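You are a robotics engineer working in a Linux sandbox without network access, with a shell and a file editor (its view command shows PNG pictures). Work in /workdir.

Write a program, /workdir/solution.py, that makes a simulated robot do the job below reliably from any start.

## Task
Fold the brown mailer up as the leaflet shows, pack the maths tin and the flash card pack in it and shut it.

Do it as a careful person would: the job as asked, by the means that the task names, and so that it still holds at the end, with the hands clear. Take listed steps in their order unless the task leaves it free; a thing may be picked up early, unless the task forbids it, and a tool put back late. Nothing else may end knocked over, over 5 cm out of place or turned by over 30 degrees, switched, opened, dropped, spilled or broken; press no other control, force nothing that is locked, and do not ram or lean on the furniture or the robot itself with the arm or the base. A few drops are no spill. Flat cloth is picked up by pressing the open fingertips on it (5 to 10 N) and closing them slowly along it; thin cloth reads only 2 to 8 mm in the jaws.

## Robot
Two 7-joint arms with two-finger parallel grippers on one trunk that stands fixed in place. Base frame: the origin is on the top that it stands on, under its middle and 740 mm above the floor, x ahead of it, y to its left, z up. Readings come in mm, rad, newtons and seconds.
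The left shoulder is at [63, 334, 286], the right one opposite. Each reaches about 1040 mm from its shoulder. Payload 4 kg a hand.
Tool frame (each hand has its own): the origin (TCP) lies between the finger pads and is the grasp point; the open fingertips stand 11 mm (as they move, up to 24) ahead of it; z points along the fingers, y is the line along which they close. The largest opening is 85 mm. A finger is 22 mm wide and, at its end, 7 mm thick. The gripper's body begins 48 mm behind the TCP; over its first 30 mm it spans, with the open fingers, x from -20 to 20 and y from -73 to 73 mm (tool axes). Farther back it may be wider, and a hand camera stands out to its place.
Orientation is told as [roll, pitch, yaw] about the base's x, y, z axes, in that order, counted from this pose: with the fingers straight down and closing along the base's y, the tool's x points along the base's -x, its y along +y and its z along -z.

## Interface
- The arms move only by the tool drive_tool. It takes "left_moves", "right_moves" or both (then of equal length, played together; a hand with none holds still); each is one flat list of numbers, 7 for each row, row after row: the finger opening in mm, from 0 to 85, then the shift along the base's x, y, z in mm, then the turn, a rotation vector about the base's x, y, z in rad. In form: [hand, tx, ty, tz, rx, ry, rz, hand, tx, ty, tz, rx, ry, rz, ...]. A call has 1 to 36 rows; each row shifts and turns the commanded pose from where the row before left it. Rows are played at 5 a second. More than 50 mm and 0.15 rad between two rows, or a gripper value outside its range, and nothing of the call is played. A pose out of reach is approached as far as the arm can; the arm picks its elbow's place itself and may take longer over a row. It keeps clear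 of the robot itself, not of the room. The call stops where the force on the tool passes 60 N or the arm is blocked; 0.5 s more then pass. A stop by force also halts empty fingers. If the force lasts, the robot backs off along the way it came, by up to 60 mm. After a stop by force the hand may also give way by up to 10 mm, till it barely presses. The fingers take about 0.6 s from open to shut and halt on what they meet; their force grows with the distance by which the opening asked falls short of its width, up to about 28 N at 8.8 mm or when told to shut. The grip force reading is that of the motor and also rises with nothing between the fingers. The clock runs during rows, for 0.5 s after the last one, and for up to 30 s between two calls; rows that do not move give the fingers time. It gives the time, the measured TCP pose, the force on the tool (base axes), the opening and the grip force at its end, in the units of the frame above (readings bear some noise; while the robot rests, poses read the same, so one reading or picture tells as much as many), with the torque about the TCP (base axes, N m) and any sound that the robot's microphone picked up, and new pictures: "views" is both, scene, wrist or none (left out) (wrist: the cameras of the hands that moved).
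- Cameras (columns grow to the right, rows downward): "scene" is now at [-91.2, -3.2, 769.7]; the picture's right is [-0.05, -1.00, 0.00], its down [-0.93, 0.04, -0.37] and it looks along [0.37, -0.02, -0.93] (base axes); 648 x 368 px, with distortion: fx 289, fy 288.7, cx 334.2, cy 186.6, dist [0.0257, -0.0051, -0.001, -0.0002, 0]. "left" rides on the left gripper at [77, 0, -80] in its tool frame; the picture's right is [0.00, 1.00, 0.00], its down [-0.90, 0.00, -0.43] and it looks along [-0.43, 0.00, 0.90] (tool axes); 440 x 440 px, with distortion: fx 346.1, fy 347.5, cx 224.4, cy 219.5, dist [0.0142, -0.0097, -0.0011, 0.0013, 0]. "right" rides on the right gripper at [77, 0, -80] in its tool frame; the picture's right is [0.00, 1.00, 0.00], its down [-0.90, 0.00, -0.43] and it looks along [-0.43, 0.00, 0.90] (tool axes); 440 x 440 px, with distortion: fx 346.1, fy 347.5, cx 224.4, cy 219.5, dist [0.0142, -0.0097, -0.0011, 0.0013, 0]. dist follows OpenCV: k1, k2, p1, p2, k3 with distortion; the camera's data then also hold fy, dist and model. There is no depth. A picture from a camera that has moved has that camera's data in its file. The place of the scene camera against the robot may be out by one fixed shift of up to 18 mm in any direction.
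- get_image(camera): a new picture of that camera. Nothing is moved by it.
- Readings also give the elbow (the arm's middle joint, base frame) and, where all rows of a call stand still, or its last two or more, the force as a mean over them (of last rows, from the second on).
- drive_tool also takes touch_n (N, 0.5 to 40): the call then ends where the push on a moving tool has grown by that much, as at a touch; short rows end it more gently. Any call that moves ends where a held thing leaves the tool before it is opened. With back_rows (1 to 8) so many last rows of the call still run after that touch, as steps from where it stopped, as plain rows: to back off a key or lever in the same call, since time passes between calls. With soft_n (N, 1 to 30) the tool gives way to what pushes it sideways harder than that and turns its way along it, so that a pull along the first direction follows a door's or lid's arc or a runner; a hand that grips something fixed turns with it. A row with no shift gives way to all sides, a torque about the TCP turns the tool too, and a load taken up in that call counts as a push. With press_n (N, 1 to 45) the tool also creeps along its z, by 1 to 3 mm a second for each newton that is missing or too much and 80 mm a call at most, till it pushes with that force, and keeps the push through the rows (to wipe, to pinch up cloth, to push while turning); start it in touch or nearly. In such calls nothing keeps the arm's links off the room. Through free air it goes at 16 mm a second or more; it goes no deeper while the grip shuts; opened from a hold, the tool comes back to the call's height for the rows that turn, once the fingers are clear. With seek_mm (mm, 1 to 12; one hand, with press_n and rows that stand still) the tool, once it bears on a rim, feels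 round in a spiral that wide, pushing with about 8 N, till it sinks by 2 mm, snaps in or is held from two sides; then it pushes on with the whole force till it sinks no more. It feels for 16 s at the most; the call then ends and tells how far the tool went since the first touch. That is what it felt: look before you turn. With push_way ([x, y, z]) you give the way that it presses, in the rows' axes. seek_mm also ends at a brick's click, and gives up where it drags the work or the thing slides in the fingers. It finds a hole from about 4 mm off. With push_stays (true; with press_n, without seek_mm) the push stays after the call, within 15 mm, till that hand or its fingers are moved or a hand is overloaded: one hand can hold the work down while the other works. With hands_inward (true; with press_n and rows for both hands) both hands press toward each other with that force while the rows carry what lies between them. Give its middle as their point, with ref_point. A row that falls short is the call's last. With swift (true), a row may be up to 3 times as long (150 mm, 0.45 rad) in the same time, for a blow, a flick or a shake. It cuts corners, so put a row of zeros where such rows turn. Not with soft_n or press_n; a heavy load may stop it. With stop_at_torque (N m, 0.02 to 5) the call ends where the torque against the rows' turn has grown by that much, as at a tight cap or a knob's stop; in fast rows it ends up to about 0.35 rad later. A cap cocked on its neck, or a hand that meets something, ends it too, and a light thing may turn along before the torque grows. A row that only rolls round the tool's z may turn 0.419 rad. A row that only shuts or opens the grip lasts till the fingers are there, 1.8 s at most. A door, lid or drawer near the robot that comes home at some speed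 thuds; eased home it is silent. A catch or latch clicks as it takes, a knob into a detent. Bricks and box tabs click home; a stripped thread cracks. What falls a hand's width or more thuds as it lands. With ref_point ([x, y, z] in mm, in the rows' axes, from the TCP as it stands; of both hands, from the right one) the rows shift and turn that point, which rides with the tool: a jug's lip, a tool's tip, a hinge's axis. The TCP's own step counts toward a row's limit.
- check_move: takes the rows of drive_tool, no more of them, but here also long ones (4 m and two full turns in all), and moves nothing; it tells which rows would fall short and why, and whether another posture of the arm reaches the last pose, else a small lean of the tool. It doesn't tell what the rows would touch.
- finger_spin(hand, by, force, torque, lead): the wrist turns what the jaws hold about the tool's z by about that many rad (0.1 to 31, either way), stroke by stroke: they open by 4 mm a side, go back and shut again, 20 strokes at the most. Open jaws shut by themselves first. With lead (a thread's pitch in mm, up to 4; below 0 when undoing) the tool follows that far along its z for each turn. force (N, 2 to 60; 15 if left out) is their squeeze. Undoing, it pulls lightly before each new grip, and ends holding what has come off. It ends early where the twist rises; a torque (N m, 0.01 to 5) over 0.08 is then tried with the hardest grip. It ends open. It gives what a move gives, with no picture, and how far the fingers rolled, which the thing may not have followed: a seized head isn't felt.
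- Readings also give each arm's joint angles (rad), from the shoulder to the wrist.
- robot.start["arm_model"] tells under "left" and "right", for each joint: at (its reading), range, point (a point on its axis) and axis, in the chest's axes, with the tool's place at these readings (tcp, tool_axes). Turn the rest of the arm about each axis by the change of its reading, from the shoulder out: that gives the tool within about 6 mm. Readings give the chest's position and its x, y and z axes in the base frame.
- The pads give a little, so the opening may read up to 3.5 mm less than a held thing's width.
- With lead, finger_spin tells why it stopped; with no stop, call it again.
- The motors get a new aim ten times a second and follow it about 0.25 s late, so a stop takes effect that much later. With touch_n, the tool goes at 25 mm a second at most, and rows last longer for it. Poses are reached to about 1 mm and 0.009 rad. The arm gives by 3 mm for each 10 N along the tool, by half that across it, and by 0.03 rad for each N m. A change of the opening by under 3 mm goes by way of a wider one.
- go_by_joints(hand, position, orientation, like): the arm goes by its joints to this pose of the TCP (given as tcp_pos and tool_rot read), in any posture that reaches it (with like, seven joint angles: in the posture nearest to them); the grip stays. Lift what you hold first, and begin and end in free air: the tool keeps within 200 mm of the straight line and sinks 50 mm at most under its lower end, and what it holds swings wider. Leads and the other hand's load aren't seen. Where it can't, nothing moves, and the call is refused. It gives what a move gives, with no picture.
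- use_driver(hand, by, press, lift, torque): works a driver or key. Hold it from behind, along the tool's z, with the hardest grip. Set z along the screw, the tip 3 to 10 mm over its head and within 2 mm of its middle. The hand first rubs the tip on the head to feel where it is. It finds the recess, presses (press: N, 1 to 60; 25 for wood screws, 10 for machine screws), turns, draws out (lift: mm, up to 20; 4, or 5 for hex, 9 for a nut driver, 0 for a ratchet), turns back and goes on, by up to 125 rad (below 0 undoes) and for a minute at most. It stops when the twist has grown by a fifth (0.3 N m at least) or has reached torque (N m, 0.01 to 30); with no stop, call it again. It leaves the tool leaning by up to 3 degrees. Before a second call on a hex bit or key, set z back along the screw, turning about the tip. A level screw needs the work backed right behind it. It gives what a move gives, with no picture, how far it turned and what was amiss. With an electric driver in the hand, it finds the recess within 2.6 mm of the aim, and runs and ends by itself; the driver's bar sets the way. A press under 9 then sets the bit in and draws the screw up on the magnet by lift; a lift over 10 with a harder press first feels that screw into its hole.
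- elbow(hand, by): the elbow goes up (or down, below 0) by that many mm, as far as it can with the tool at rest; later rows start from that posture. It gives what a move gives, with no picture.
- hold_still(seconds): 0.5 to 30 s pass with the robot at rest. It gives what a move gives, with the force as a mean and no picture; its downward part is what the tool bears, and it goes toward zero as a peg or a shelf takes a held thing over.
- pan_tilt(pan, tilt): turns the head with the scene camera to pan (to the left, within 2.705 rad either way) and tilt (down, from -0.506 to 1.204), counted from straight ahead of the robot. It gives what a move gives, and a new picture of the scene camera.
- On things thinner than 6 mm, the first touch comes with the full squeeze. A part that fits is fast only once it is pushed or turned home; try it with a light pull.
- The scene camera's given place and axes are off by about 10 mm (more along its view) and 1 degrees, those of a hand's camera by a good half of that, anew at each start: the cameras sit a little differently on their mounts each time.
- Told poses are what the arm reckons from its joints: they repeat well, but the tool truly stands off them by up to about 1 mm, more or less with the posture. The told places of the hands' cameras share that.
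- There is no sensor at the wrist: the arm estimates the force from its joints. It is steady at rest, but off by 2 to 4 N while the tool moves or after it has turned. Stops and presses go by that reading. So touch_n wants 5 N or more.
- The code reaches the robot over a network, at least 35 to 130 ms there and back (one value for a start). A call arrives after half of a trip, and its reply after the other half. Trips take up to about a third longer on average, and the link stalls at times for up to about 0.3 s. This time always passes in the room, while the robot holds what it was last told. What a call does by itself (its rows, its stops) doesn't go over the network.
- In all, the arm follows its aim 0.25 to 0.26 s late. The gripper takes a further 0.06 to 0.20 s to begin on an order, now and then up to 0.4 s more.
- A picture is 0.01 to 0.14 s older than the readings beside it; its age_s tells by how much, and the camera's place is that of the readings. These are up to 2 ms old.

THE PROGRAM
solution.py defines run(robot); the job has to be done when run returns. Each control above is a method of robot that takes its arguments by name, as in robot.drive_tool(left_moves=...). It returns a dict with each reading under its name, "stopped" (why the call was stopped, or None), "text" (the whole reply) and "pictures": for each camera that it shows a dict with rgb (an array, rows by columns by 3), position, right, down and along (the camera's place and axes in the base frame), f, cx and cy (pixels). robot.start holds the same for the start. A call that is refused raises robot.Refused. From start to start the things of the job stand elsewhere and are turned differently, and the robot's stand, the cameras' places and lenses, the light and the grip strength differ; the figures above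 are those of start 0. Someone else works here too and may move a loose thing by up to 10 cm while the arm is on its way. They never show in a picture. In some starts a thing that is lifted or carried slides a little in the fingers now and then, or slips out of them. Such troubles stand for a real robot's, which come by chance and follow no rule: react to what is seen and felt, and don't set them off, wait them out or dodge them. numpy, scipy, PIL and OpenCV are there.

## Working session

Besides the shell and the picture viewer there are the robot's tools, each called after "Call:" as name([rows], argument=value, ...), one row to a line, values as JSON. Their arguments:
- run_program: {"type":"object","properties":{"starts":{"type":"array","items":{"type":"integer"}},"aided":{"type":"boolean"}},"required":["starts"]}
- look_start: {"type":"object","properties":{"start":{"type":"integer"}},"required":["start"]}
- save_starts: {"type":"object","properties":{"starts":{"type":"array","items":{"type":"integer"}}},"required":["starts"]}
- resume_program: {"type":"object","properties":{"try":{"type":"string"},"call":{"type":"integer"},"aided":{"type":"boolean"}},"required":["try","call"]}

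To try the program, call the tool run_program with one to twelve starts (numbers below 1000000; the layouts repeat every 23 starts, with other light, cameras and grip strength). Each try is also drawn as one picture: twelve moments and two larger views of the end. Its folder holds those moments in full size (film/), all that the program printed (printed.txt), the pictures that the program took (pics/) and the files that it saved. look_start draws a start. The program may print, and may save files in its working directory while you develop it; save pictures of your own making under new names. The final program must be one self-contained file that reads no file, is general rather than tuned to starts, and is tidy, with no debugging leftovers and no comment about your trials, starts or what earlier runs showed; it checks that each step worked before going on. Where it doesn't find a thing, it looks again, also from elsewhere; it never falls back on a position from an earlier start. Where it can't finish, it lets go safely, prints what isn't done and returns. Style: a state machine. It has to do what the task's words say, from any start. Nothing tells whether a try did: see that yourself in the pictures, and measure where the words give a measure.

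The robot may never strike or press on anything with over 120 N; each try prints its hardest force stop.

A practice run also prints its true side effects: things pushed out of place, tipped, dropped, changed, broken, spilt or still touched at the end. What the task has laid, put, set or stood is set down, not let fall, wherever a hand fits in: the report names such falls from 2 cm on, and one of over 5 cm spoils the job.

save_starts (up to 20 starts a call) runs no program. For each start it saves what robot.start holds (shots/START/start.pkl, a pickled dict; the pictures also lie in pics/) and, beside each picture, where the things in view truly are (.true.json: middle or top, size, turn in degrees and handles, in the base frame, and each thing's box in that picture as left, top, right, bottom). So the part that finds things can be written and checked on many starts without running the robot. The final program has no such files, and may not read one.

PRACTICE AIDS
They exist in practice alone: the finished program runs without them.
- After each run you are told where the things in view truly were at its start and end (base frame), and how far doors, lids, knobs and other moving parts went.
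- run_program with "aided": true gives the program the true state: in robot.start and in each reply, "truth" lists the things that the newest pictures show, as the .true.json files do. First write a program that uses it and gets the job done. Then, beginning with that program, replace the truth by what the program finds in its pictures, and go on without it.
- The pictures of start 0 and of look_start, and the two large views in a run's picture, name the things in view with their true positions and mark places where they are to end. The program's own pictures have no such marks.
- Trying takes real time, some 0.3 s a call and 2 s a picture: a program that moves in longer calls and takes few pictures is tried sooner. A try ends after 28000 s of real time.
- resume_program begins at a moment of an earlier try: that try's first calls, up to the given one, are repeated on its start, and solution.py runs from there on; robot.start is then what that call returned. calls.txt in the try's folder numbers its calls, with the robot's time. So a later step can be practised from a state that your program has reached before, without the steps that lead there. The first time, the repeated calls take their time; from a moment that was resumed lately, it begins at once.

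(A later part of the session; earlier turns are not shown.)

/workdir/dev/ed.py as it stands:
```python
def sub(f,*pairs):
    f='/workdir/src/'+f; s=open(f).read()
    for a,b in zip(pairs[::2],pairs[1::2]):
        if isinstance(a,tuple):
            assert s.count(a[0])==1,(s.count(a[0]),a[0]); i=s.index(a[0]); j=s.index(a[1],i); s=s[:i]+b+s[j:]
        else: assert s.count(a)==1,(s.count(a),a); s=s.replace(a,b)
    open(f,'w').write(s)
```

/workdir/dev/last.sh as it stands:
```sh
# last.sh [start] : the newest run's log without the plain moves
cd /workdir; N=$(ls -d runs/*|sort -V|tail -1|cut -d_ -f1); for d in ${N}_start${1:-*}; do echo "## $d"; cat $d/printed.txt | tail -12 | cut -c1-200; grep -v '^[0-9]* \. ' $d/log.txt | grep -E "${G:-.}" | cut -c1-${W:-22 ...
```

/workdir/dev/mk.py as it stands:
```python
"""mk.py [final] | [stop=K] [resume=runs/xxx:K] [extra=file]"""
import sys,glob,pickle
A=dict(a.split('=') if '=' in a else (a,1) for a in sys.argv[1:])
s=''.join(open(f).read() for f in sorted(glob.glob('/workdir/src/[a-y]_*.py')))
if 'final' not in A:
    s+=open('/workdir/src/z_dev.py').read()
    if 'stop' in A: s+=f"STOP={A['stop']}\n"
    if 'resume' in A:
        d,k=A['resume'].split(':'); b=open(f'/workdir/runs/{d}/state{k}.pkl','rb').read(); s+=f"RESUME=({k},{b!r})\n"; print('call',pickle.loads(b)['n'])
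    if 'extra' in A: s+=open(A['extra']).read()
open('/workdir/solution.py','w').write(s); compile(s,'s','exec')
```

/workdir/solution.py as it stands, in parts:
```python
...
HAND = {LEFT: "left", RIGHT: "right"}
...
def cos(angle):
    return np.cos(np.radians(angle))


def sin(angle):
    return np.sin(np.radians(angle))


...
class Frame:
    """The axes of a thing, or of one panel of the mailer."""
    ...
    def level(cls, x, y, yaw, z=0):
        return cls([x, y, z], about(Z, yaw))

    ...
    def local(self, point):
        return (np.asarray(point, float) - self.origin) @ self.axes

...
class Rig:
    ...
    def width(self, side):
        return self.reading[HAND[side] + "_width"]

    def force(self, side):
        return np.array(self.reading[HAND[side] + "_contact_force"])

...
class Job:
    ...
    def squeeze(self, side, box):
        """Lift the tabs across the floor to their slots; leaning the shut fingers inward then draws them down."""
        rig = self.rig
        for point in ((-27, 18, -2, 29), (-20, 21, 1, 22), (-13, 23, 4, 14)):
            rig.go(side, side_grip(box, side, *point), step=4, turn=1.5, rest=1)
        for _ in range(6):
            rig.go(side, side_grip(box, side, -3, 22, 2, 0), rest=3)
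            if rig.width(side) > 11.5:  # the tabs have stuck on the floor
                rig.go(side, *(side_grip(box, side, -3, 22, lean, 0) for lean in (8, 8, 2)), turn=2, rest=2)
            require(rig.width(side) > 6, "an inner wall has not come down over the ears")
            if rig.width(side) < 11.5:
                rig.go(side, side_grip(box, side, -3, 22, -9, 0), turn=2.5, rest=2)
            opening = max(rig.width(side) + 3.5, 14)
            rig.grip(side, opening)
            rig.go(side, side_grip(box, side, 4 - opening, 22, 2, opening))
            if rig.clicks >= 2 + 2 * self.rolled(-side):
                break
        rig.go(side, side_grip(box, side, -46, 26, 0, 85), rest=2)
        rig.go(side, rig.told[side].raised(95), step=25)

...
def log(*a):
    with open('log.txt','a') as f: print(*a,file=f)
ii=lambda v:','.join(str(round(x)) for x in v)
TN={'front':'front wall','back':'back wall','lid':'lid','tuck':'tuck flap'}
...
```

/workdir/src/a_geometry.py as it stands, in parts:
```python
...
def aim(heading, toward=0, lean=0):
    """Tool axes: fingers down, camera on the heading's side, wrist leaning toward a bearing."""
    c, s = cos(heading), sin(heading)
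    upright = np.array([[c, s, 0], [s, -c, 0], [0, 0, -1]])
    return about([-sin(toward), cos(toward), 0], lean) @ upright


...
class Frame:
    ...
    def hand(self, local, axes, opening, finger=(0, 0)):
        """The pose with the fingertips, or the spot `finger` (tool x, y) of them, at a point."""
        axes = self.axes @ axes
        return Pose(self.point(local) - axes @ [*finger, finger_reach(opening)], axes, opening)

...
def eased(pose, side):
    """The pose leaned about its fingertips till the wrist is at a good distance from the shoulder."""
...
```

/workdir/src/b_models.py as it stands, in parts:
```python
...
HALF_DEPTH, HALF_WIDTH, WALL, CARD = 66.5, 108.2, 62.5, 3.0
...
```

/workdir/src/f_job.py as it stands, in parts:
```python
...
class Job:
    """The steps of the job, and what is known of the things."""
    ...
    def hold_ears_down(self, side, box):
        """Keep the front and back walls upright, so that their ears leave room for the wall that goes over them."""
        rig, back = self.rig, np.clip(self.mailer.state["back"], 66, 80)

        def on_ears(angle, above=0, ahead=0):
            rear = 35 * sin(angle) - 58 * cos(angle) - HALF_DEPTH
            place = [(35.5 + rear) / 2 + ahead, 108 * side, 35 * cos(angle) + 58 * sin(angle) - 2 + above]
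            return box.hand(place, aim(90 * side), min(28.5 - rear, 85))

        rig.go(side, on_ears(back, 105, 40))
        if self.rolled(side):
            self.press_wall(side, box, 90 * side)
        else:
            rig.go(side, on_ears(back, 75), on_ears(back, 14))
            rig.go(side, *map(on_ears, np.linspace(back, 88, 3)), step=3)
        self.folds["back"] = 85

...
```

```bash
cd /workdir; grep -l FOOT runs/*/log.txt; for f in $(grep -l FOOT runs/*/log.txt | tail -4 | head -3); do echo $f; grep FOOT $f | head -10 | cut -c1-150; done; cd dev; cat rh.py; python3 rh.py 065
```

```text
runs/050_start5/log.txt
runs/051_start5/log.txt
runs/052_start5/log.txt
runs/053_start5/log.txt
runs/054_start5/log.txt
runs/055_start5/log.txt
runs/056_start14/log.txt
runs/057_start14/log.txt
runs/066_start24/log.txt
runs/055_start5/log.txt
FOOT start o 88.9 t 92.3 i 63.7 v -31.04 z 8.51 w 31.3 F 0,-2,0 clicks 2 front 84.9 back 85.0 feL 89.9 beL 89.4 tipz 19.2
FOOT (-20, 19, 0, 22) o 88.8 t 78.9 i 85.3 v -22.87 z 7.06 w 22.5 F 0,-1,-4 clicks 2 front 84.6 back 85.0 feL 89.4 beL 89.4 tipz 20.4
FOOT (-13, 22, 0, 14) o 89.9 t 69.4 i 109.4 v -7.61 z 5.42 w 14.1 F 0,-2,-3 clicks 2 front 84.6 back 85.0 feL 89.6 beL 89.6 tipz 22.0
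FOOT (-3, 21, 2, 0) o 89.9 t 69.9 i 110.1 v -6.38 z 5.35 w 9.7 F -4,-4,2 clicks 2 front 84.6 back 85.0 feL 89.6 beL 89.6 tipz 22.1
FOOT (-3, 21, 0, 0) o 90.0 t 70.9 i 109.2 v -6.32 z 5.23 w 9.2 F 0,-1,0 clicks 2 front 84.6 back 85.0 feL 89.6 beL 89.6 tipz 22.0
FOOT (-3, 21, -2, 0) o 90.4 t 71.7 i 108.4 v -6.39 z 5.09 w 9.2 F 1,0,0 clicks 2 front 84.6 back 85.0 feL 90.0 beL 90.0 tipz 22.0
FOOT (-3, 21, -4, 0) o 90.4 t 72.4 i 107.7 v -6.41 z 5.01 w 9.7 F 1,2,1 clicks 2 front 84.6 back 85.0 feL 90.0 beL 90.0 tipz 23.2
FOOT (-3, 21, -7, 0) o 90.4 t 78.0 i 102.4 v -6.26 z 4.37 w 11.5 F 2,4,3 clicks 2 front 84.6 back 85.0 feL 90.0 beL 90.0 tipz 23.8
FOOT (-10, 21, -7, 14) o 89.7 t 78.0 i 101.2 v -7.47 z 4.46 w 14.5 F 1,0,-3 clicks 2 front 84.6 back 85.0 feL 89.6 beL 89.6 tipz 21.6
FOOT (-10, 21, 0, 14) o 89.6 t 78.0 i 101.2 v -7.46 z 4.47 w 14.1 F 1,-2,-3 clicks 2 front 84.6 back 85.0 feL 89.6 beL 89.6 tipz 21.2
runs/056_start14/log.txt
FOOT start o 90.2 t 99.2 v -37.47 z 10.24 w 36.8 F -6,-1,7 cl 0 front 89.2 back 89.5
FOOT 29.0 o 90.2 t 99.1 v -29.70 z 6.39 w 28.8 F -3,-4,3 cl 0 front 89.2 back 89.5
FOOT 22.0 o 89.1 t 95.9 v -25.52 z 5.74 w 24.8 F -4,0,3 cl 0 front 89.3 back 89.5
FOOT 14.0 o 89.0 t 84.9 v -20.89 z 5.68 w 20.9 F -5,-1,4 cl 0 front 89.3 back 89.6
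FOOT 0.0 o 89.2 t 75.0 v -15.46 z 5.65 w 16.4 F -4,-2,5 cl 0 front 89.3 back 89.6
FOOT start o 12.4 t 88.8 v 0.87 z 11.33 w 36.0 F -3,-1,5 cl 0 front 88.0 back 89.4
FOOT 29.0 o 16.4 t 88.0 v 0.08 z 11.80 w 29.3 F -4,-3,4 cl 0 front 88.6 back 89.6
FOOT 22.0 o 15.2 t 84.1 v 0.78 z 11.88 w 22.0 F -5,0,3 cl 0 front 88.6 back 89.6
FOOT 14.0 o 4.3 t 81.8 v 3.29 z 11.19 w 14.8 F -5,2,3 cl 0 front 88.7 back 89.6
FOOT 0.0 o 0.2 t 71.8 v 6.24 z 18.34 w 3.6 F -5,3,5 cl 0 front 88.7 back 89.7
runs/057_start14/log.txt
FOOT start o 90.0 t 98.9 v -36.35 z 9.78 w 36.4 F -5,-1,5 cl 0 front 88.4 back 88.8
FOOT 29.0 o 90.4 t 99.1 v -30.30 z 6.52 w 28.8 F -3,-3,6 cl 0 front 88.4 back 88.9
FOOT 22.0 o 89.1 t 95.7 v -25.42 z 5.73 w 23.9 F -5,2,3 cl 0 front 88.4 back 88.9
FOOT 14.0 o 89.0 t 82.3 v -19.63 z 5.68 w 19.6 F -6,1,4 cl 0 front 88.4 back None
FOOT 0.0 o 89.1 t 78.1 v -17.40 z 5.66 w 17.6 F -6,2,5 cl 0 front 88.3 back None
FOOT 0.0 o 89.7 t 69.6 v -10.01 z 5.53 w 12.0 F -5,-4,5 cl 0 front 88.3 back 88.9
FOOT 15.5 o 89.8 t 69.6 v -8.24 z 5.43 w 15.3 F -5,-1,6 cl 0 front 88.3 back 88.9
FOOT 15.5 o 89.8 t 69.6 v -8.24 z 5.43 w 15.3 F -4,-1,5 cl 0 front 88.3 back 88.9
FOOT 0.0 o 89.9 t 70.2 v -6.28 z 5.31 w 9.7 F -4,-2,8 cl 0 front 88.3 back 88.9
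FOOT 0.0 o 90.4 t 79.7 v -6.41 z 4.17 w 13.6 F -2,-8,8 cl 2 front 88.3 back 89.0
import glob,re,sys
for f in sorted(sum([glob.glob(f'/workdir/runs/{p}*/log.txt') for p in sys.argv[1:]],[])):
    s=open(f).read()
    for blk in re.findall(r'== [89] roll.*?(?=\n== |\Z)',s,re.S):
        L=blk.split('\n'); H=[i for i,l in enumerate(L) if 'dr hold_ears_down' in l]
        if not H: continue
        k=next(i for i in range(H[-1],len(L)) if 'LOOK' in L[i]); h=L[k-1] if 'rot off' not in L[k-1] else L[k-2]; b=[l for l in L[:H[0]] if 'LOOK' in l][-1]
        m=re.search(r'(\w) p \S+,(\d+) F (\S+) w (\S+)',h); g=lambda l:' '.join(re.findall(r'(?:err |front=|back=)\S+',l))
        S=[l for l in L if 'dr squeeze' in l]; n=sum(8<float(re.findall(r' w (\S+)',l)[-1])<10.5 for l in S)
        if m[1]=='l' or 'all' in sys.argv: print(f.split('/')[3],g(b),'|',m[1],m[2],m[3],m[4],'|',g(L[k]),'| squeezes',n,'clicks',blk.count('click'))
065_start17 err -2,-1,0 front=90/90 back=65/64 | l 79 1,0,8 60.5 | err -1,1,0 front=93/90 back=85 | squeezes 6 clicks 0
065_start17 err -4,1,-1 front=87/88 back=67/66 | l 79 -2,0,9 61.9 | err -1,3,1 front=92/90 back=88/88 | squeezes 6 clicks 0
065_start17 err -3,0,-1 front=89/89 back=66/65 | l 78 -2,0,7 63.1 | err 0,1,0 front=92/90 back=87/87 | squeezes 6 clicks 0
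065_start17 err -2,0,-1 front=90/89 back=67/67 | l 78 -4,0,5 63.1 | err 0,1,0 front=92/90 back=89/89 | squeezes 0 clicks 0
065_start24 err -1,0,0 front=90/89 back=63/63 | l 77 -1,1,9 64.0 | err -1,-1,0 front=91/90 back=81 | squeezes 6 clicks 0
065_start24 err -1,1,0 front=91/90 back=65/65 | l 78 -5,0,9 63.3 | err -1,2,1 front=91/90 back=86/88 | squeezes 6 clicks 0
065_start24 err -1,0,0 front=90/89 back=65/65 | l 78 -5,0,8 62.9 | err -1,1,1 front=92/90 back=86/88 | squeezes 6 clicks 0
065_start24 err -1,1,0 front=90/89 back=66/66 | l 79 -5,-1,7 61.4 | err 0,2,1 front=92/90 back=87/88 | squeezes 6 clicks 0
065_start25 err 0,2,0 front=90/90 back=66/65 | l 79 1,-2,4 61.2 | err 1,3,0 front=92/90 back=85 | squeezes 1 clicks 2
065_start26 err 0,-1,0 front=90/89 back=65/65 | l 78 -4,2,14 62.4 | err 1,0,0 front=92/90 back=81 | squeezes 1 clicks 2
065_start34 err 1,0,0 front=90/89 back=65/65 | l 78 0,0,9 63.2 | err 2,0,0 front=92/90 back=81 | squeezes 1 clicks 2
065_start36 err 0,-2,0 front=91/90 back=65/64 | l 79 -2,2,12 61.2 | err 0,0,0 front=91/90 back=81 | squeezes 1 clicks 2
065_start37 err 0,1,0 front=90/89 back=65/64 | l 78 -3,4,4 62.7 | err 1,0,0 front=91/90 back=85 | squeezes 1 clicks 2
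065_start39 err -1,-1,0 front=90/89 back=65/64 | l 78 -4,-1,6 62.5 | err 1,1,0 front=92/90 back=81 | squeezes 1 clicks 2
```

```bash
cd /workdir; ls runs/066_start24/pics | head -80 | tr '\n' ' '; cat dev/mont.py
```

```text
160_left.json 160_left.png 162_scene.json 162_scene.png 163_left.json 163_left.png 167_scene.json 167_scene.png 174_scene.json 174_scene.png 175_right.json 175_right.png 177_scene.json 177_scene.png 178_right.json 178_right.png 180_scene.json 180_scene.png 181_right.json 181_right.png 183_scene.json 183_scene.png 184_right.json 184_right.png 186_scene.json 186_scene.png 187_right.json 187_right.png 189_scene.json 189_scene.png 190_right.json 190_right.png 192_scene.json 192_scene.png 193_right.json 193_right.png 195_scene.json 195_scene.png 196_right.json 196_right.png 198_scene.json 198_scene.png 199_right.json 199_right.png 201_scene.json 201_scene.png 202_right.json 202_right.png 204_scene.json 204_scene.png 205_right.json 205_right.png 207_scene.json 207_scene.png 208_right.json 208_right.png 210_scene.json 210_scene.png 211_right.json 211_right.png 213_scene.json 213_scene.png 214_right.json 214_right.png 216_scene.json 216_scene.png 217_right.json 217_right.png 219_scene.json 219_scene.png 220_right.json 220_right.png 222_scene.json 222_scene.png 223_right.json 223_right.png 225_scene.json 225_scene.png 226_right.json 226_right.png import sys,cv2,numpy as np,os
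# mont.py cols scale gain files...
cols=int(sys.argv[1]); sc=float(sys.argv[2]); g=float(sys.argv[3]); ims=[]
for f in sys.argv[4:]:
    im=cv2.imread(f); im=np.clip(im*g,0,255).astype('uint8'); im=cv2.resize(im,None,fx=sc,fy=sc,interpolation=cv2.INTER_CUBIC if sc>1 else cv2.INTER_AREA)
    cv2.putText(im,os.path.basename(f)[:-4],(4,16),0,0.5,(0,255,255),1); ims.append(im)
h=max(i.shape[0] for i in ims); w=max(i.shape[1] for i in ims)
out=np.zeros((h*-(-len(ims)//cols),w*cols,3),'uint8')
for k,i in enumerate(ims): out[k//cols*h:k//cols*h+i.shape[0],k%cols*w:k%cols*w+i.shape[1]]=i
cv2.imwrite('/workdir/pics/a.png',out)
```

```bash
cd /workdir/runs/066_start24/pics; python3 ../../../dev/mont.py 2 1.4 1.2 167_scene.png 174_scene.png 175_right.png 187_right.png; ls ../film
```

```text
00_0s.png
01_50s.png
02_106s.png
03_160s.png
04_256s.png
05_300s.png
06_314s.png
07_326s.png
08_332s.png
09_338s.png
10_344s.png
11_357s.png
```

View /workdir/pics/a.png

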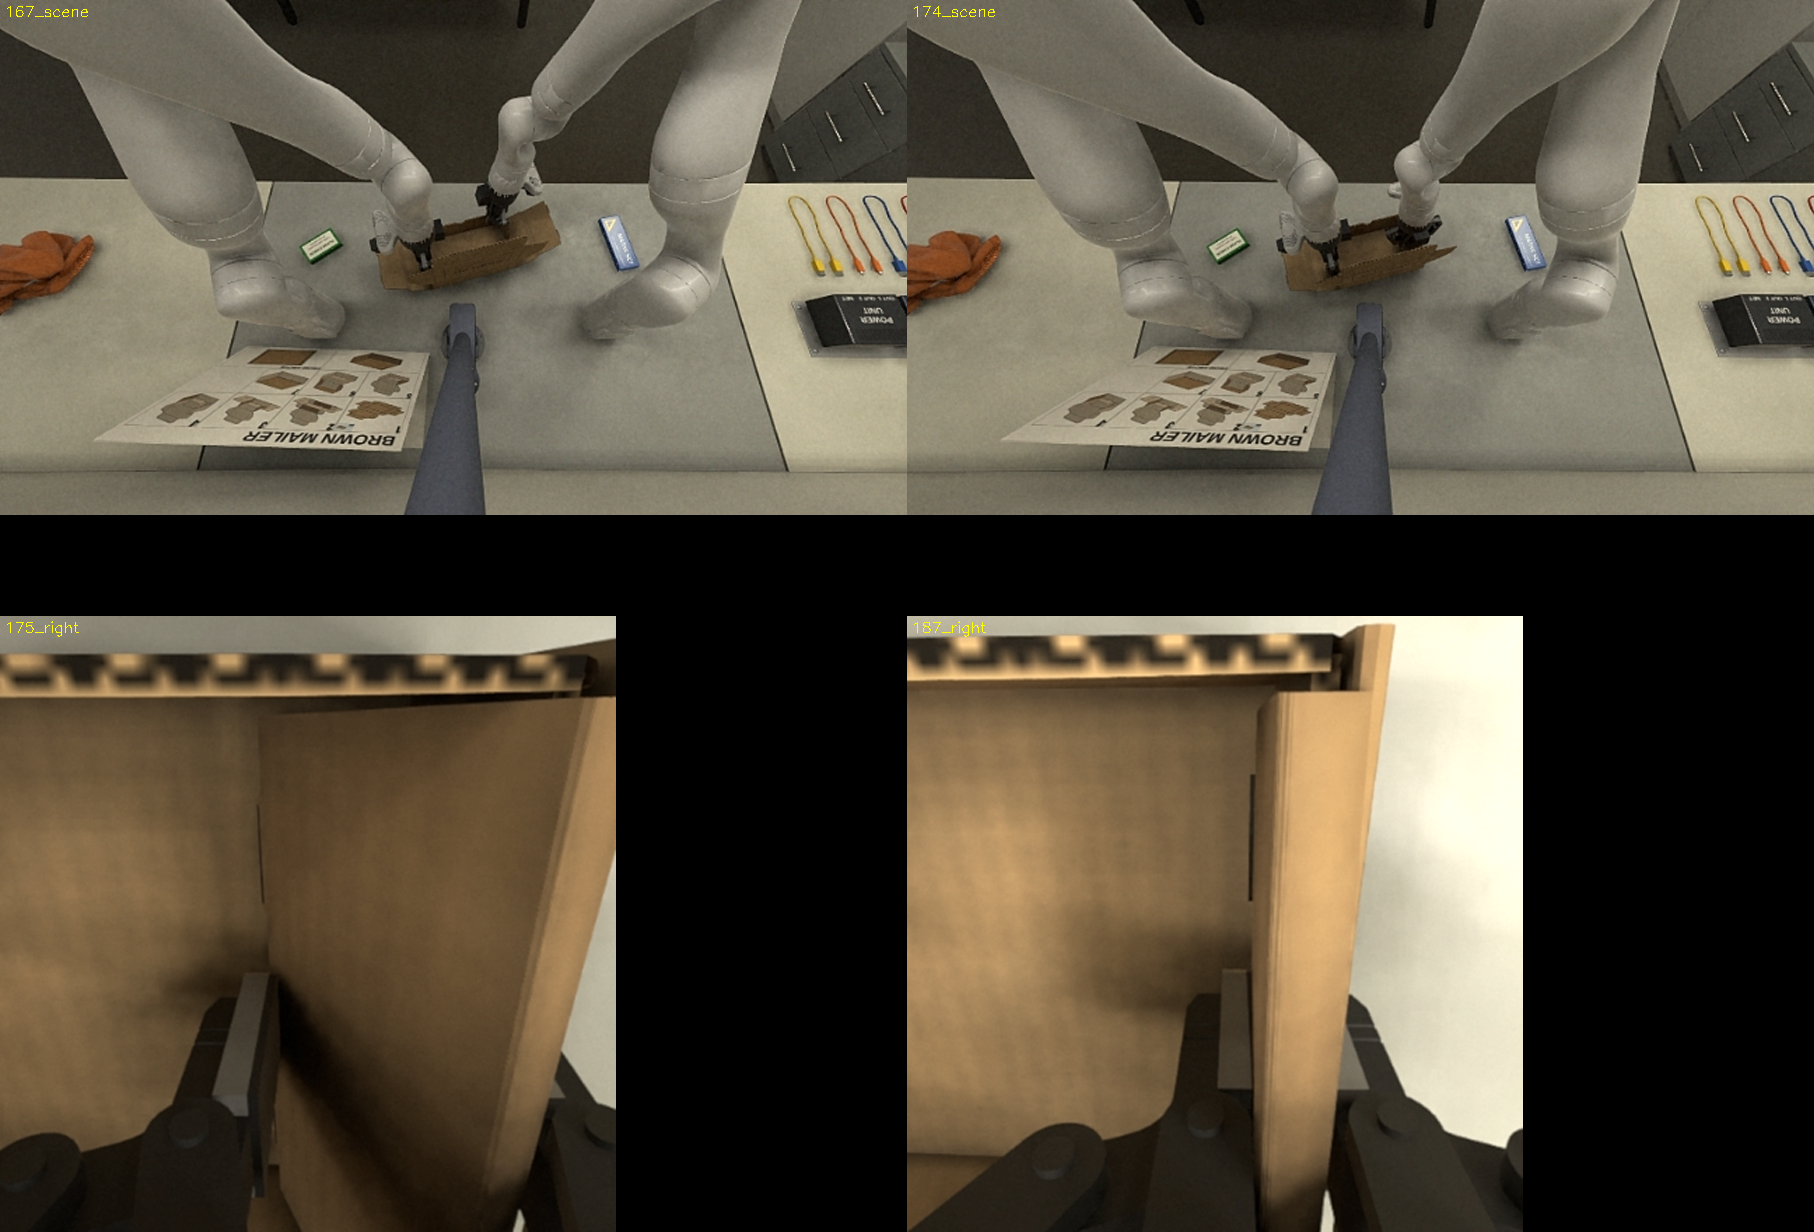

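```bash
cd /workdir/dev; cat > x_foot.py <<'E'
def foot(job,side,tag):
    spy=job.rig.robot; spy.truth={}; spy.get_image(camera='scene'); spy.get_image(camera=HAND[side]); T=spy.truth
    g=lambda k:T.get('brown mailer '+TN[k],{}).get('now')
    o,tp,i=(g((k,side)) or 0 for k in ('outer','top','inner')); m=T.get('brown mailer'); b=None
    for n,r in (('lid',127),('tuck flap',219.5)):
        if m and 'brown mailer '+n in T: b=np.degrees(np.arccos((-66.5-Frame.level(*m['centre'][:2],m['yaw']-90).local(T['brown mailer '+n]['centre'])[0])/r))
    log('FOOT',tag,f'o {o:.1f} t {tp:.1f} i {i:.0f} v {63*cos(o)+6.8*cos(o+tp)+60*cos(o+tp+i):.1f} z {63*sin(o)+6.8*sin(o+tp)+60*sin(o+tp+i):.1f}','w',job.rig.width(side),'F',ii(job.rig.force(side)),'| H',job.rig.width(-side),ii(job.rig.force(-side)),'cl',job.rig.clicks,'f',g('front'),'b',g('back'),b and round(b,1),m and ('tilt %d'%m['tilt'],ii([*m['centre'],m['yaw']])))
def traced(name,split=False):
    f0=getattr(Job,name)
    def f(self,side,box):
        go=self.rig.go; s=-side if name=='hold_ears_down' else side
        def go2(sd,*a,**k):
            for w in ([[p] for p in a] if split and k.get('step')==6 else [a]): go(sd,*w,**k); foot(self,s,f'{name[:4]} {w[-1].opening:.0f}')
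        self.rig.go=go2
        try: return f0(self,side,box)
        finally: self.rig.go=go
    setattr(Job,name,f)
traced('squeeze'); traced('wipe_over',True); traced('hold_ears_down')
TRIES=1
E
python3 mk.py resume=065_start24:8 stop=8 extra=x_foot.py; sed -i 's/for _ in range(6):/for _ in range(1):/' ../solution.py
```

```text
call 130
```

Call:
resume_program(try="065_start24", call=130, aided=true)

```text
start 24: the program ran to its end; ended at 335 s after 75 calls; force stops 0; side effects: none; picture: runs/067_start24/film.png
truly, at the start (base frame, mm): brown mailer middle [222.0, -74.0, 2.0], turned 107.0 degrees; maths tin middle [261.0, -404.0, 9.0], turned -168.0 degrees; brown mailer inside top [218.0, -75.0, 3.0], turned 107.0 degrees; flash card pack middle [247.0, 367.0, 9.0], turned 128.0 degrees; brown mailer right front ear middle [275.0, 83.0, 2.0], turned to -0.0 degrees (shut 90.0, open 0.0); brown mailer front wall middle [315.0, -46.0, 2.0], turned to 0.0 degrees (shut 90.0, open 0.0); brown mailer left front ear middle [353.0, -175.0, 2.0], turned to -0.0 degrees (shut 90.0, open 0.0); brown mailer left inner wall middle [282.0, -274.0, 2.0], turned to 0.0 degrees (shut 90.0, open 0.0); brown mailer right outer wall middle [181.0, 60.0, 2.0], turned to 0.0 degrees (shut 90.0, open 0.0); brown mailer right wall top middle [171.0, 93.0, 2.0], turned to 0.0 degrees (shut 90.0, open 0.0); brown mailer left wall top middle [272.0, -241.0, 2.0], turned to 0.0 degrees (shut 90.0, open 0.0); brown mailer right inner wall middle [161.0, 126.0, 2.0], turned to 0.0 degrees (shut 90.0, open 0.0); brown mailer left outer wall middle [262.0, -208.0, 2.0], turned to 0.0 degrees (shut 90.0, open 0.0)
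truly, at the end (base frame, mm): brown mailer middle [224.0, -12.0, 2.0], turned 107.0 degrees; maths tin middle [261.0, -404.0, 9.0], turned -168.0 degrees; brown mailer inside top [220.0, -13.0, 3.0], turned 107.0 degrees; flash card pack middle [247.0, 367.0, 9.0], turned 128.0 degrees; brown mailer left wall top middle [255.0, -112.0, 65.0], turned to 82.2 degrees (shut 90.0, open 0.0); brown mailer left lid wing middle [183.0, -150.0, 130.0], turned to 1.2 degrees (shut 90.0, open 0.0); brown mailer left front ear middle [293.0, -101.0, 35.0], turned to 89.6 degrees (shut 90.0, open 0.0); brown mailer left outer wall middle [256.0, -115.0, 33.0], turned to 89.6 degrees (shut 90.0, open 0.0); brown mailer left inner wall middle [253.0, -109.0, 34.0], turned to 97.1 degrees (shut 90.0, open 0.0); brown mailer right front ear middle [231.0, 104.0, 35.0], turned to 82.4 degrees (shut 90.0, open 0.0); brown mailer left back ear middle [217.0, -124.0, 35.0], turned to 89.5 degrees (shut 90.0, open 0.0); brown mailer right inner wall middle [168.0, 176.0, 53.0], turned to 1.2 degrees (shut 90.0, open 0.0); brown mailer right wall top middle [176.0, 148.0, 34.0], turned to 1.1 degrees (shut 90.0, open 0.0); brown mailer front wall middle [291.0, 9.0, 33.0], turned to 84.1 degrees (shut 90.0, open 0.0); brown mailer right outer wall middle [185.0, 119.0, 17.0], turned to 29.6 degrees (shut 90.0, open 0.0); brown mailer tuck flap middle [139.0, -37.0, 221.0], turned to -0.2 degrees (shut 90.0, open 0.0)
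truly, parts that move: brown mailer right front ear turns from 90 (shut) to 0 (open) degrees: -0 at the start, -0 to 88.1 on the way, 82.4 at the end; brown mailer front wall turns from 90 (shut) to 0 (open) degrees: 0 at the start, 0 to 91.8 on the way, 84.1 at the end; brown mailer left front ear turns from 90 (shut) to 0 (open) degrees: -0 at the start, -0 to 90 on the way, 89.6 at the end; brown mailer left inner wall turns from 90 (shut) to 0 (open) degrees: 0 at the start, 0 to 107.4 on the way, 97.1 at the end; brown mailer right outer wall turns from 90 (shut) to 0 (open) degrees: 0 at the start, 0 to 38.3 on the way, 29.6 at the end; brown mailer right wall top turns from 90 (shut) to 0 (open) degrees: 0 at the start, 0 to 1.3 on the way, 1.1 at the end; brown mailer left wall top turns from 90 (shut) to 0 (open) degrees: 0 at the start, 0 to 87.7 on the way, 82.2 at the end; brown mailer right inner wall turns from 90 (shut) to 0 (open) degrees: 0 at the start, 0 to 1.4 on the way, 1.2 at the end
The mailer is folded, packed and shut.
```

```bash
cd /workdir; G='FOOT|!!' W=200 sh dev/last.sh | head -30
```

```text
## runs/067_start24
The mailer is folded, packed and shut.
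FOOT hold 85 o 35.5 t 1.1 i 1 v 104.2 z 77.4 w 3.3 F -1,-1,4 | H 85.1 -2,2,0 cl 0 f 89.3 b None None ('tilt 0', '228,-11,2,105')
FOOT hold 85 o 35.5 t 1.1 i 1 v 104.2 z 77.4 w 3.3 F -1,-2,4 | H 85.1 -3,1,0 cl 0 f 89.4 b None None ('tilt 0', '228,-11,2,105')
FOOT hold 62 o 34.9 t 1.1 i 1 v 105.0 z 76.3 w 3.3 F -3,-1,2 | H 64.4 0,2,8 cl 0 f 90.4 b None None ('tilt 0', '227,-12,2,106')
FOOT wipe 20 o 34.9 t 1.1 i 1 v 105.0 z 76.3 w 20.0 F 1,-1,0 | H 64.0 0,1,9 cl 0 f 91.3 b 78.8 78.7 ('tilt 0', '227,-12,2,106')
FOOT wipe 50 o 83.9 t 4.2 i 4 v 5.2 z 129.4 w 50.0 F 1,-4,-1 | H 64.0 0,2,9 cl 0 f None b None None ('tilt 2', '227,-11,5,106')
FOOT wipe 50 o 90.4 t 11.5 i 10 v -23.8 z 125.5 w 50.0 F 2,-3,1 | H 64.0 -1,1,9 cl 0 f None b None None ('tilt 0', '227,-11,2,106')
FOOT wipe 50 o 90.4 t 36.6 i 13 v -50.8 z 106.7 w 50.0 F 2,-3,2 | H 64.0 -1,1,9 cl 0 f None b None None ('tilt 0', '226,-11,2,106')
158 !! go2:1597 stopped in row 4 (left hand): the held thing left the tool; th
FOOT wipe 48 o 89.9 t 70.6 i 18 v -66.3 z 67.2 w 48.5 F 1,-3,4 | H 62.5 -1,1,8 cl 0 f 91.8 b None None ('tilt 0', '225,-11,2,106')
FOOT wipe 42 o 89.7 t 71.6 i 46 v -59.7 z 38.1 w 42.9 F 0,-2,4 | H 62.5 -1,2,9 cl 0 f 91.3 b None None ('tilt 0', '225,-11,2,106')
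FOOT wipe 38 o 89.4 t 81.3 i 58 v -45.9 z 19.2 w 38.5 F 0,0,5 | H 62.5 0,2,9 cl 0 f None b None None ('tilt 0', '225,-11,2,106')
FOOT wipe 36 o 89.2 t 87.2 i 66 v -33.6 z 10.2 w 35.9 F 0,0,2 | H 62.5 0,2,8 cl 0 f 91.2 b 84.3 None ('tilt 0', '225,-11,2,106')
FOOT sque 29 o 89.0 t 87.7 i 71 v -28.8 z 8.0 w 29.6 F -1,1,-1 | H 62.5 0,2,9 cl 0 f 91.2 b 84.4 None ('tilt 0', '225,-11,2,106')
FOOT sque 22 o 89.0 t 86.8 i 78 v -21.9 z 5.7 w 22.6 F 0,4,-2 | H 62.5 -1,1,9 cl 0 f 91.2 b None None ('tilt 0', '225,-11,2,107')
FOOT sque 14 o 89.2 t 76.9 i 93 v -16.9 z 5.7 w 17.0 F -1,4,-2 | H 62.5 -1,-1,8 cl 0 f 91.2 b None None ('tilt 1', '225,-13,3,107')
FOOT sque 0 o 89.9 t 72.8 i 107 v -6.3 z 5.0 w 9.6 F 1,1,3 | H 62.5 -1,-1,7 cl 0 f 91.1 b None None ('tilt 0', '225,-13,2,107')
FOOT sque 0 o 90.4 t 80.0 i 100 v -6.3 z 4.1 w 12.9 F 1,-6,5 | H 62.9 -2,1,9 cl 2 f 91.1 b None None ('tilt 1', '225,-12,4,107')
FOOT sque 16 o 90.4 t 79.7 i 100 v -7.6 z 4.2 w 16.6 F 1,-1,2 | H 62.5 -2,0,8 cl 2 f 91.1 b None None ('tilt 0', '224,-11,2,107')
FOOT sque 16 o 89.6 t 79.7 i 100 v -7.5 z 4.3 w 16.3 F 0,1,-1 | H 62.5 -2,0,8 cl 2 f 91.1 b None None ('tilt 0', '224,-11,2,107')
FOOT sque 85 o 89.6 t 79.7 i 100 v -7.5 z 4.3 w 85.1 F 1,1,1 | H 62.5 -2,0,8 cl 2 f 91.1 b None None ('tilt 0', '224,-11,2,107')
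FOOT sque 85 o 89.6 t 79.7 i 100 v -7.5 z 4.3 w 85.1 F 0,0,-2 | H 62.5 -2,0,9 cl 2 f 91.1 b None None ('tilt 0', '224,-11,2,107')
```

```bash
cd /workdir/dev; cat > x_hold.py <<'E'
def foot(job,side,tag):
    spy=job.rig.robot; spy.truth={}; spy.get_image(camera='scene'); spy.get_image(camera=HAND[side]); spy.get_image(camera=HAND[-side]); T=spy.truth
    g=lambda k:T.get('brown mailer '+TN[k],{}).get('now'); m=T.get('brown mailer'); b=None
    for n,r in (('lid',127),('tuck flap',219.5)):
        if m and 'brown mailer '+n in T: b=np.degrees(np.arccos((-66.5-Frame.level(*m['centre'][:2],m['yaw']-90).local(T['brown mailer '+n]['centre'])[0])/r))
    log('FOOT',spy.n,tag,'w',job.rig.width(side),ii(job.rig.force(side)),'f',g('front'),'b',g('back'),b and round(b,1),'be',g(('back ear',side)),'o',g(('outer',side)),m and (m['tilt'],ii([*m['centre'],m['yaw']])))
def wipe(self,side,box):
    self.rig.go(side,eased(box.hand([150,-20*side,90],aim(0,20*side,62),0),side)); foot(self,-side,'held'); raise SystemExit
Job.wipe_over=wipe
E
python3 mk.py resume=065_start24:8 stop=8 extra=x_hold.py; sed -n 60,178p ../src/a_geometry.py
```

```text
call 130
    def __init__(self, place, axes, opening):
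        self.place, self.axes, self.opening = np.array(place, float), axes, float(opening)

    @property
    def tip(self):
        return self.place + self.axes[:, 2] * finger_reach(self.opening)

    @property
    def wrist(self):
        return self.place - self.axes[:, 2] * 309.5

    def moved(self, shift):
        return Pose(self.place + shift, self.axes, self.opening)

    def raised(self, height):
        return self.moved(Z * height)

    def grip(self, opening):
        return Pose(self.place, self.axes, opening)

    def swung(self, point, axis, angle):
        turn = about(axis, angle)
        return Pose(point + turn @ (self.place - point), turn @ self.axes, self.opening)

    def turn_to(self, other):
        return Rotation.from_matrix(other.axes @ self.axes.T).as_rotvec()

    def toward(self, other, share):
        return Pose(self.place + (other.place - self.place) * share,
                    cv2.Rodrigues(self.turn_to(other) * share)[0] @ self.axes,
                    self.opening + (other.opening - self.opening) * share)


class Frame:
    """The axes of a thing, or of one panel of the mailer."""

    def __init__(self, origin, axes):
        self.origin, self.axes = np.array(origin, float), axes

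    @classmethod
    def level(cls, x, y, yaw, z=0):
        return cls([x, y, z], about(Z, yaw))

    @property
    def yaw(self):
        return bearing(self.axes[:, 0])

    def point(self, local):
        return self.origin + np.asarray(local, float) @ self.axes.T

    def local(self, point):
        return (np.asarray(point, float) - self.origin) @ self.axes

    def hand(self, local, axes, opening, finger=(0, 0)):
        """The pose with the fingertips, or the spot `finger` (tool x, y) of them, at a point."""
        axes = self.axes @ axes
        return Pose(self.point(local) - axes @ [*finger, finger_reach(opening)], axes, opening)

    def toward(self, other, share, turn=None):
        """The level frame part of the way to another."""
        x, y, z = self.origin + (other.origin - self.origin) * share
        return Frame.level(x, y, self.yaw + (wrap(other.yaw - self.yaw) if turn is None else turn) * share, z)

    def take_along(self, pose, other):
        """Where a pose ends up that rides with this frame to the other one."""
        return Pose(other.point(self.local(pose.place)), other.axes @ self.axes.T @ pose.axes, pose.opening)


# ---------------------------------------------------------------- the robot's shape

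WRIST_RANGE = (256, 700)


def shoulder(side):
    return np.array([63, 334 * side, 286.0])


def rod(start, end, radius):
    """A chain of balls, as rows of x, y, z, radius."""
    count = int(np.linalg.norm(np.subtract(end, start)) / (0.8 * radius)) + 2
    return np.linspace([*start, radius], [*end, radius], count)


TRUNK = np.vstack([rod((0, 0, 0), (0, 0, 50), 47), [(0, 0, 90, 40)], rod((45, 0, 135), (-50, 0, 135), 28),
                   rod((-45, 0, 140), (-125, 0, 640), 20),
                   rod((60, 330, 0), (60, 330, 290), 48), rod((60, -330, 0), (60, -330, 290), 48)])


def hand_balls(pose):
    half = pose.opening / 2
    balls = [(0, 0, z, 42) for z in range(-100, -350, -35)]
    balls += [(0, 0, -62, 21), (-35, 0, -100, 22), (72, 0, -85, 28), (52, 0, -172, 22)]
    for s in (-1, 1):
        balls += [(0, s * (half + 6), 0, 10), (0, s * (half + 6), -15, 11), (0, s * (22 + 0.7 * half), -35, 16),
                  (0, s * 52, -62, 21), (0, s * 25, -62, 21), (52, s * 28, -172, 22)]
    balls = np.array(balls, float)
    balls[:, :3] = balls[:, :3] @ pose.axes.T + pose.place
    return balls


def gap(balls, others):
    distance = np.linalg.norm(balls[:, None, :3] - others[:, :3], axis=2)
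    return (distance - balls[:, 3:] - others[:, 3]).min()


def eased(pose, side):
    """The pose leaned about its fingertips till the wrist is at a good distance from the shoulder."""
    for _ in range(45):
        arm = pose.wrist - shoulder(side)
        lack = np.clip(np.linalg.norm(arm), *WRIST_RANGE) - np.linalg.norm(arm)
        if not lack:
            break
        pose = pose.swung(pose.tip, np.cross(arm, pose.axes[:, 2]), np.sign(lack))
    return pose


def wrist_roll(pose, side):
    """How far the hand's camera is turned from pointing away from the shoulder."""
    return wrap(bearing(pose.axes[:, 0]) - bearing(pose.wrist - shoulder(side)))
```

```bash
cd /workdir/dev; sed -n 20,58p ../src/a_geometry.py; sed -i 's/box.hand(\[150,-20\*side,90\],aim(0,20\*side,62),0)/box.hand([10,20*side,100],aim(-90*side,90*side,50),85)/; s/self.rig.go(side,eased(box/self.rig.go(side,box.hand([40,200*side,170],aim(-45*side),85),eased(box/; s/raise SystemExit/raise KeyError/' x_hold.py; python3 mk.py resume=065_start24:8 stop=8 extra=x_hold.py
```

```text
def unit(vector):
    vector = np.asarray(vector, float)
    return vector / np.maximum(np.linalg.norm(vector, axis=-1, keepdims=True), 1e-9)


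def cos(angle):
    return np.cos(np.radians(angle))


def sin(angle):
    return np.sin(np.radians(angle))


def wrap(angle, period=360):
    return (angle + period / 2) % period - period / 2


def bearing(vector):
    return np.degrees(np.arctan2(vector[1], vector[0]))


def about(axis, angle):
    return cv2.Rodrigues(unit(axis) * np.radians(angle))[0]


def aim(heading, toward=0, lean=0):
    """Tool axes: fingers down, camera on the heading's side, wrist leaning toward a bearing."""
    c, s = cos(heading), sin(heading)
    upright = np.array([[c, s, 0], [s, -c, 0], [0, 0, -1]])
    return about([-sin(toward), cos(toward), 0], lean) @ upright


def finger_reach(opening):
    """How far the fingertips stand ahead of the TCP."""
    return 23.8 + 57.15 * (np.sqrt(1 - (opening / 114.3 - 0.11) ** 2) - 0.994)


class Pose:
    """A hand's TCP, tool axes and finger opening."""
call 130
```

Call:
resume_program(try="065_start24", call=130, aided=true)

```text
start 24: the program crashed; ended at 292 s after 13 calls; force stops 0; side effects: kit box right front ear is still touched; kit box right back ear is still touched; picture: runs/068_start24/film.png
truly, at the start (base frame, mm): brown mailer middle [222.0, -74.0, 2.0], turned 107.0 degrees; maths tin middle [261.0, -404.0, 9.0], turned -168.0 degrees; brown mailer inside top [218.0, -75.0, 3.0], turned 107.0 degrees; flash card pack middle [247.0, 367.0, 9.0], turned 128.0 degrees; brown mailer right front ear middle [275.0, 83.0, 2.0], turned to -0.0 degrees (shut 90.0, open 0.0); brown mailer front wall middle [315.0, -46.0, 2.0], turned to 0.0 degrees (shut 90.0, open 0.0); brown mailer left front ear middle [353.0, -175.0, 2.0], turned to -0.0 degrees (shut 90.0, open 0.0); brown mailer left inner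 wall middle [282.0, -274.0, 2.0], turned to 0.0 degrees (shut 90.0, open 0.0); brown mailer right outer wall middle [181.0, 60.0, 2.0], turned to 0.0 degrees (shut 90.0, open 0.0); brown mailer right wall top middle [171.0, 93.0, 2.0], turned to 0.0 degrees (shut 90.0, open 0.0); brown mailer left wall top middle [272.0, -241.0, 2.0], turned to 0.0 degrees (shut 90.0, open 0.0); brown mailer right inner wall middle [161.0, 126.0, 2.0], turned to 0.0 degrees (shut 90.0, open 0.0); brown mailer left outer wall middle [262.0, -208.0, 2.0], turned to 0.0 degrees (shut 90.0, open 0.0)
truly, at the end (base frame, mm): brown mailer middle [228.0, -11.0, 2.0], turned 106.0 degrees; maths tin middle [261.0, -404.0, 9.0], turned -168.0 degrees; brown mailer inside top [224.0, -12.0, 3.0], turned 106.0 degrees; flash card pack middle [247.0, 367.0, 9.0], turned 128.0 degrees; brown mailer right front ear middle [234.0, 102.0, 32.0], turned to 86.3 degrees (shut 90.0, open 0.0); brown mailer right back ear middle [160.0, 85.0, 34.0], turned to 79.5 degrees (shut 90.0, open 0.0); brown mailer right outer wall middle [192.0, 118.0, 20.0], turned to 35.8 degrees (shut 90.0, open 0.0); brown mailer right wall top middle [184.0, 145.0, 40.0], turned to 1.3 degrees (shut 90.0, open 0.0); brown mailer right inner wall middle [177.0, 171.0, 62.0], turned to 1.3 degrees (shut 90.0, open 0.0); brown mailer lid middle [152.0, -32.0, 129.0], turned to -0.2 degrees (shut 90.0, open 0.0); brown mailer right lid wing middle [120.0, 84.0, 130.0], turned to 1.0 degrees (shut 90.0, open 0.0); brown mailer front wall middle [292.0, 7.0, 33.0], turned to 90.3 degrees (shut 90.0, open 0.0); brown mailer back wall middle [161.0, -30.0, 33.0], turned to 84.5 degrees (shut 90.0, open 0.0); brown mailer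 left lid wing middle [185.0, -148.0, 131.0], turned to 1.2 degrees (shut 90.0, open 0.0); brown mailer left outer wall middle [264.0, -140.0, 20.0], turned to 35.3 degrees (shut 90.0, open 0.0); brown mailer left wall top middle [272.0, -167.0, 40.0], turned to 1.1 degrees (shut 90.0, open 0.0)
truly, parts that move: brown mailer right front ear turns from 90 (shut) to 0 (open) degrees: -0 at the start, -0 to 86.5 on the way, 86.3 at the end; brown mailer front wall turns from 90 (shut) to 0 (open) degrees: 0 at the start, 0 to 90.3 on the way, 90.3 at the end; brown mailer left front ear turns from 90 (shut) to 0 (open) degrees: -0 at the start, -0 to 86.2 on the way, 86.2 at the end; brown mailer left inner wall turns from 90 (shut) to 0 (open) degrees: 0 at the start, 0 to 1.2 on the way, 1.2 at the end; brown mailer right outer wall turns from 90 (shut) to 0 (open) degrees: 0 at the start, 0 to 38.2 on the way, 35.8 at the end; brown mailer right wall top turns from 90 (shut) to 0 (open) degrees: 0 at the start, 0 to 1.3 on the way, 1.3 at the end; brown mailer left wall top turns from 90 (shut) to 0 (open) degrees: 0 at the start, 0 to 1.1 on the way, 1.1 at the end; brown mailer right inner wall turns from 90 (shut) to 0 (open) degrees: 0 at the start, 0 to 1.4 on the way, 1.3 at the end
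Traceback (most recent call last):
  File "solution.py", line 1582, in run
    run0(spy)
    ~~~~^^^^^
  File "solution.py", line 1483, in run
    step(job)
    ~~~~^^^^^
  File "solution.py", line 1580, in wrapped
    step(job)
    ~~~~^^^^^
  File "solution.py", line 1466, in <lambda>
    "roll the right wall": (lambda job: job.roll_wall(RIGHT), "roll the left wall"),
                                        ~~~~~~~~~~~~~^^^^^^^
  File "solution.py", line 1169, in roll_wall
    self.wipe_over(side, box)
    ~~~~~~~~~~~~~~^^^^^^^^^^^
  File "solution.py", line 1592, in wipe
    self.rig.go(side,box.hand([40,200*side,170],aim(-45*side),85),eased(box.hand([10,20*side,100],aim(-90*side,90*side,50),85),side)); foot(self,-side,'held'); raise KeyError
                                                                                                                                                                ^^^^^^^^^^^^^^
KeyError
```

```bash
cd /workdir; G='FOOT|!!' W=200 sh dev/last.sh | tail -3; cd runs/068*/pics; python3 ../../../dev/mont.py 2 1.7 1.2 $(ls *right.png | tail -1) $(ls *left.png | tail -1)
```

```text
                                                                                                                                                                ^^^^^^^^^^^^^^
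KeyError
FOOT 143 held w 62.5 -1,1,8 f 90.3 b 84.5 84.4 be 79.5 o 35.8 (0, '228,-11,2,106')
```

View /workdir/pics/a.png

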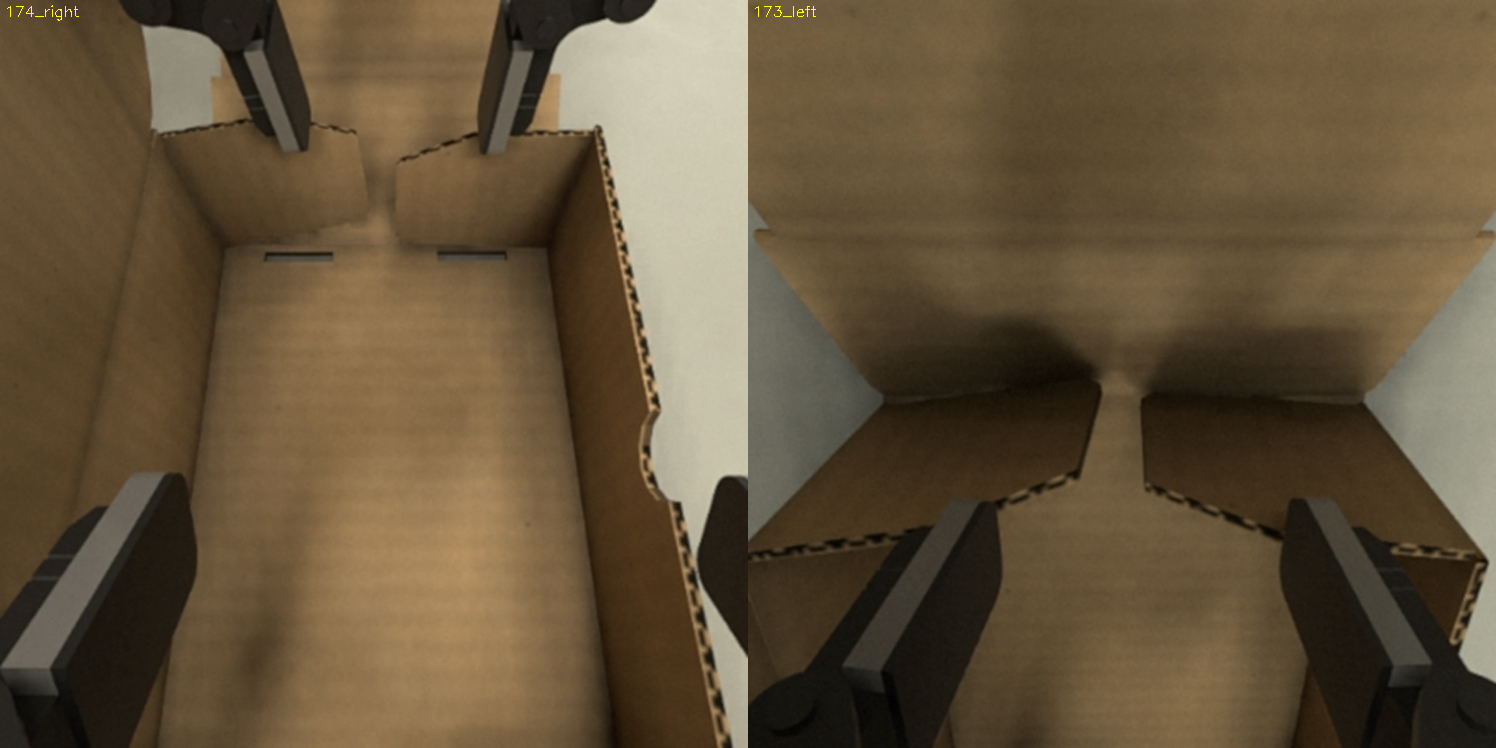

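```bash
cd /workdir/dev; python3 - <<'E'
from ed import sub
sub('f_job.py','np.clip(self.mailer.state["back"], 66, 80)','np.clip(self.mailer.state["back"], 58, 80)',
('            rear = 35 * sin(angle)','        rig.go(side, on_ears(back, 105, 40))'),
'''            rear = 29 * sin(angle) - 58 * cos(angle) - HALF_DEPTH
            place = [rear + ahead, 108 * side, 29 * cos(angle) + 58 * sin(angle) - 2 + above]
            opening = min(31 - rear, 85)
            return box.hand(place, aim(90 * side), opening, (0, -side * (opening / 2 + 3.5)))

''')
E
sed -i "s/traced('wipe_over',True)/traced('wipe_over')/; s/spy.get_image(camera=HAND\[side\]); T/spy.get_image(camera=HAND[side]); spy.get_image(camera=HAND[-side]); T/" x_foot.py
python3 mk.py resume=065_start24:8 stop=8 extra=x_foot.py
```

```text
call 130
```

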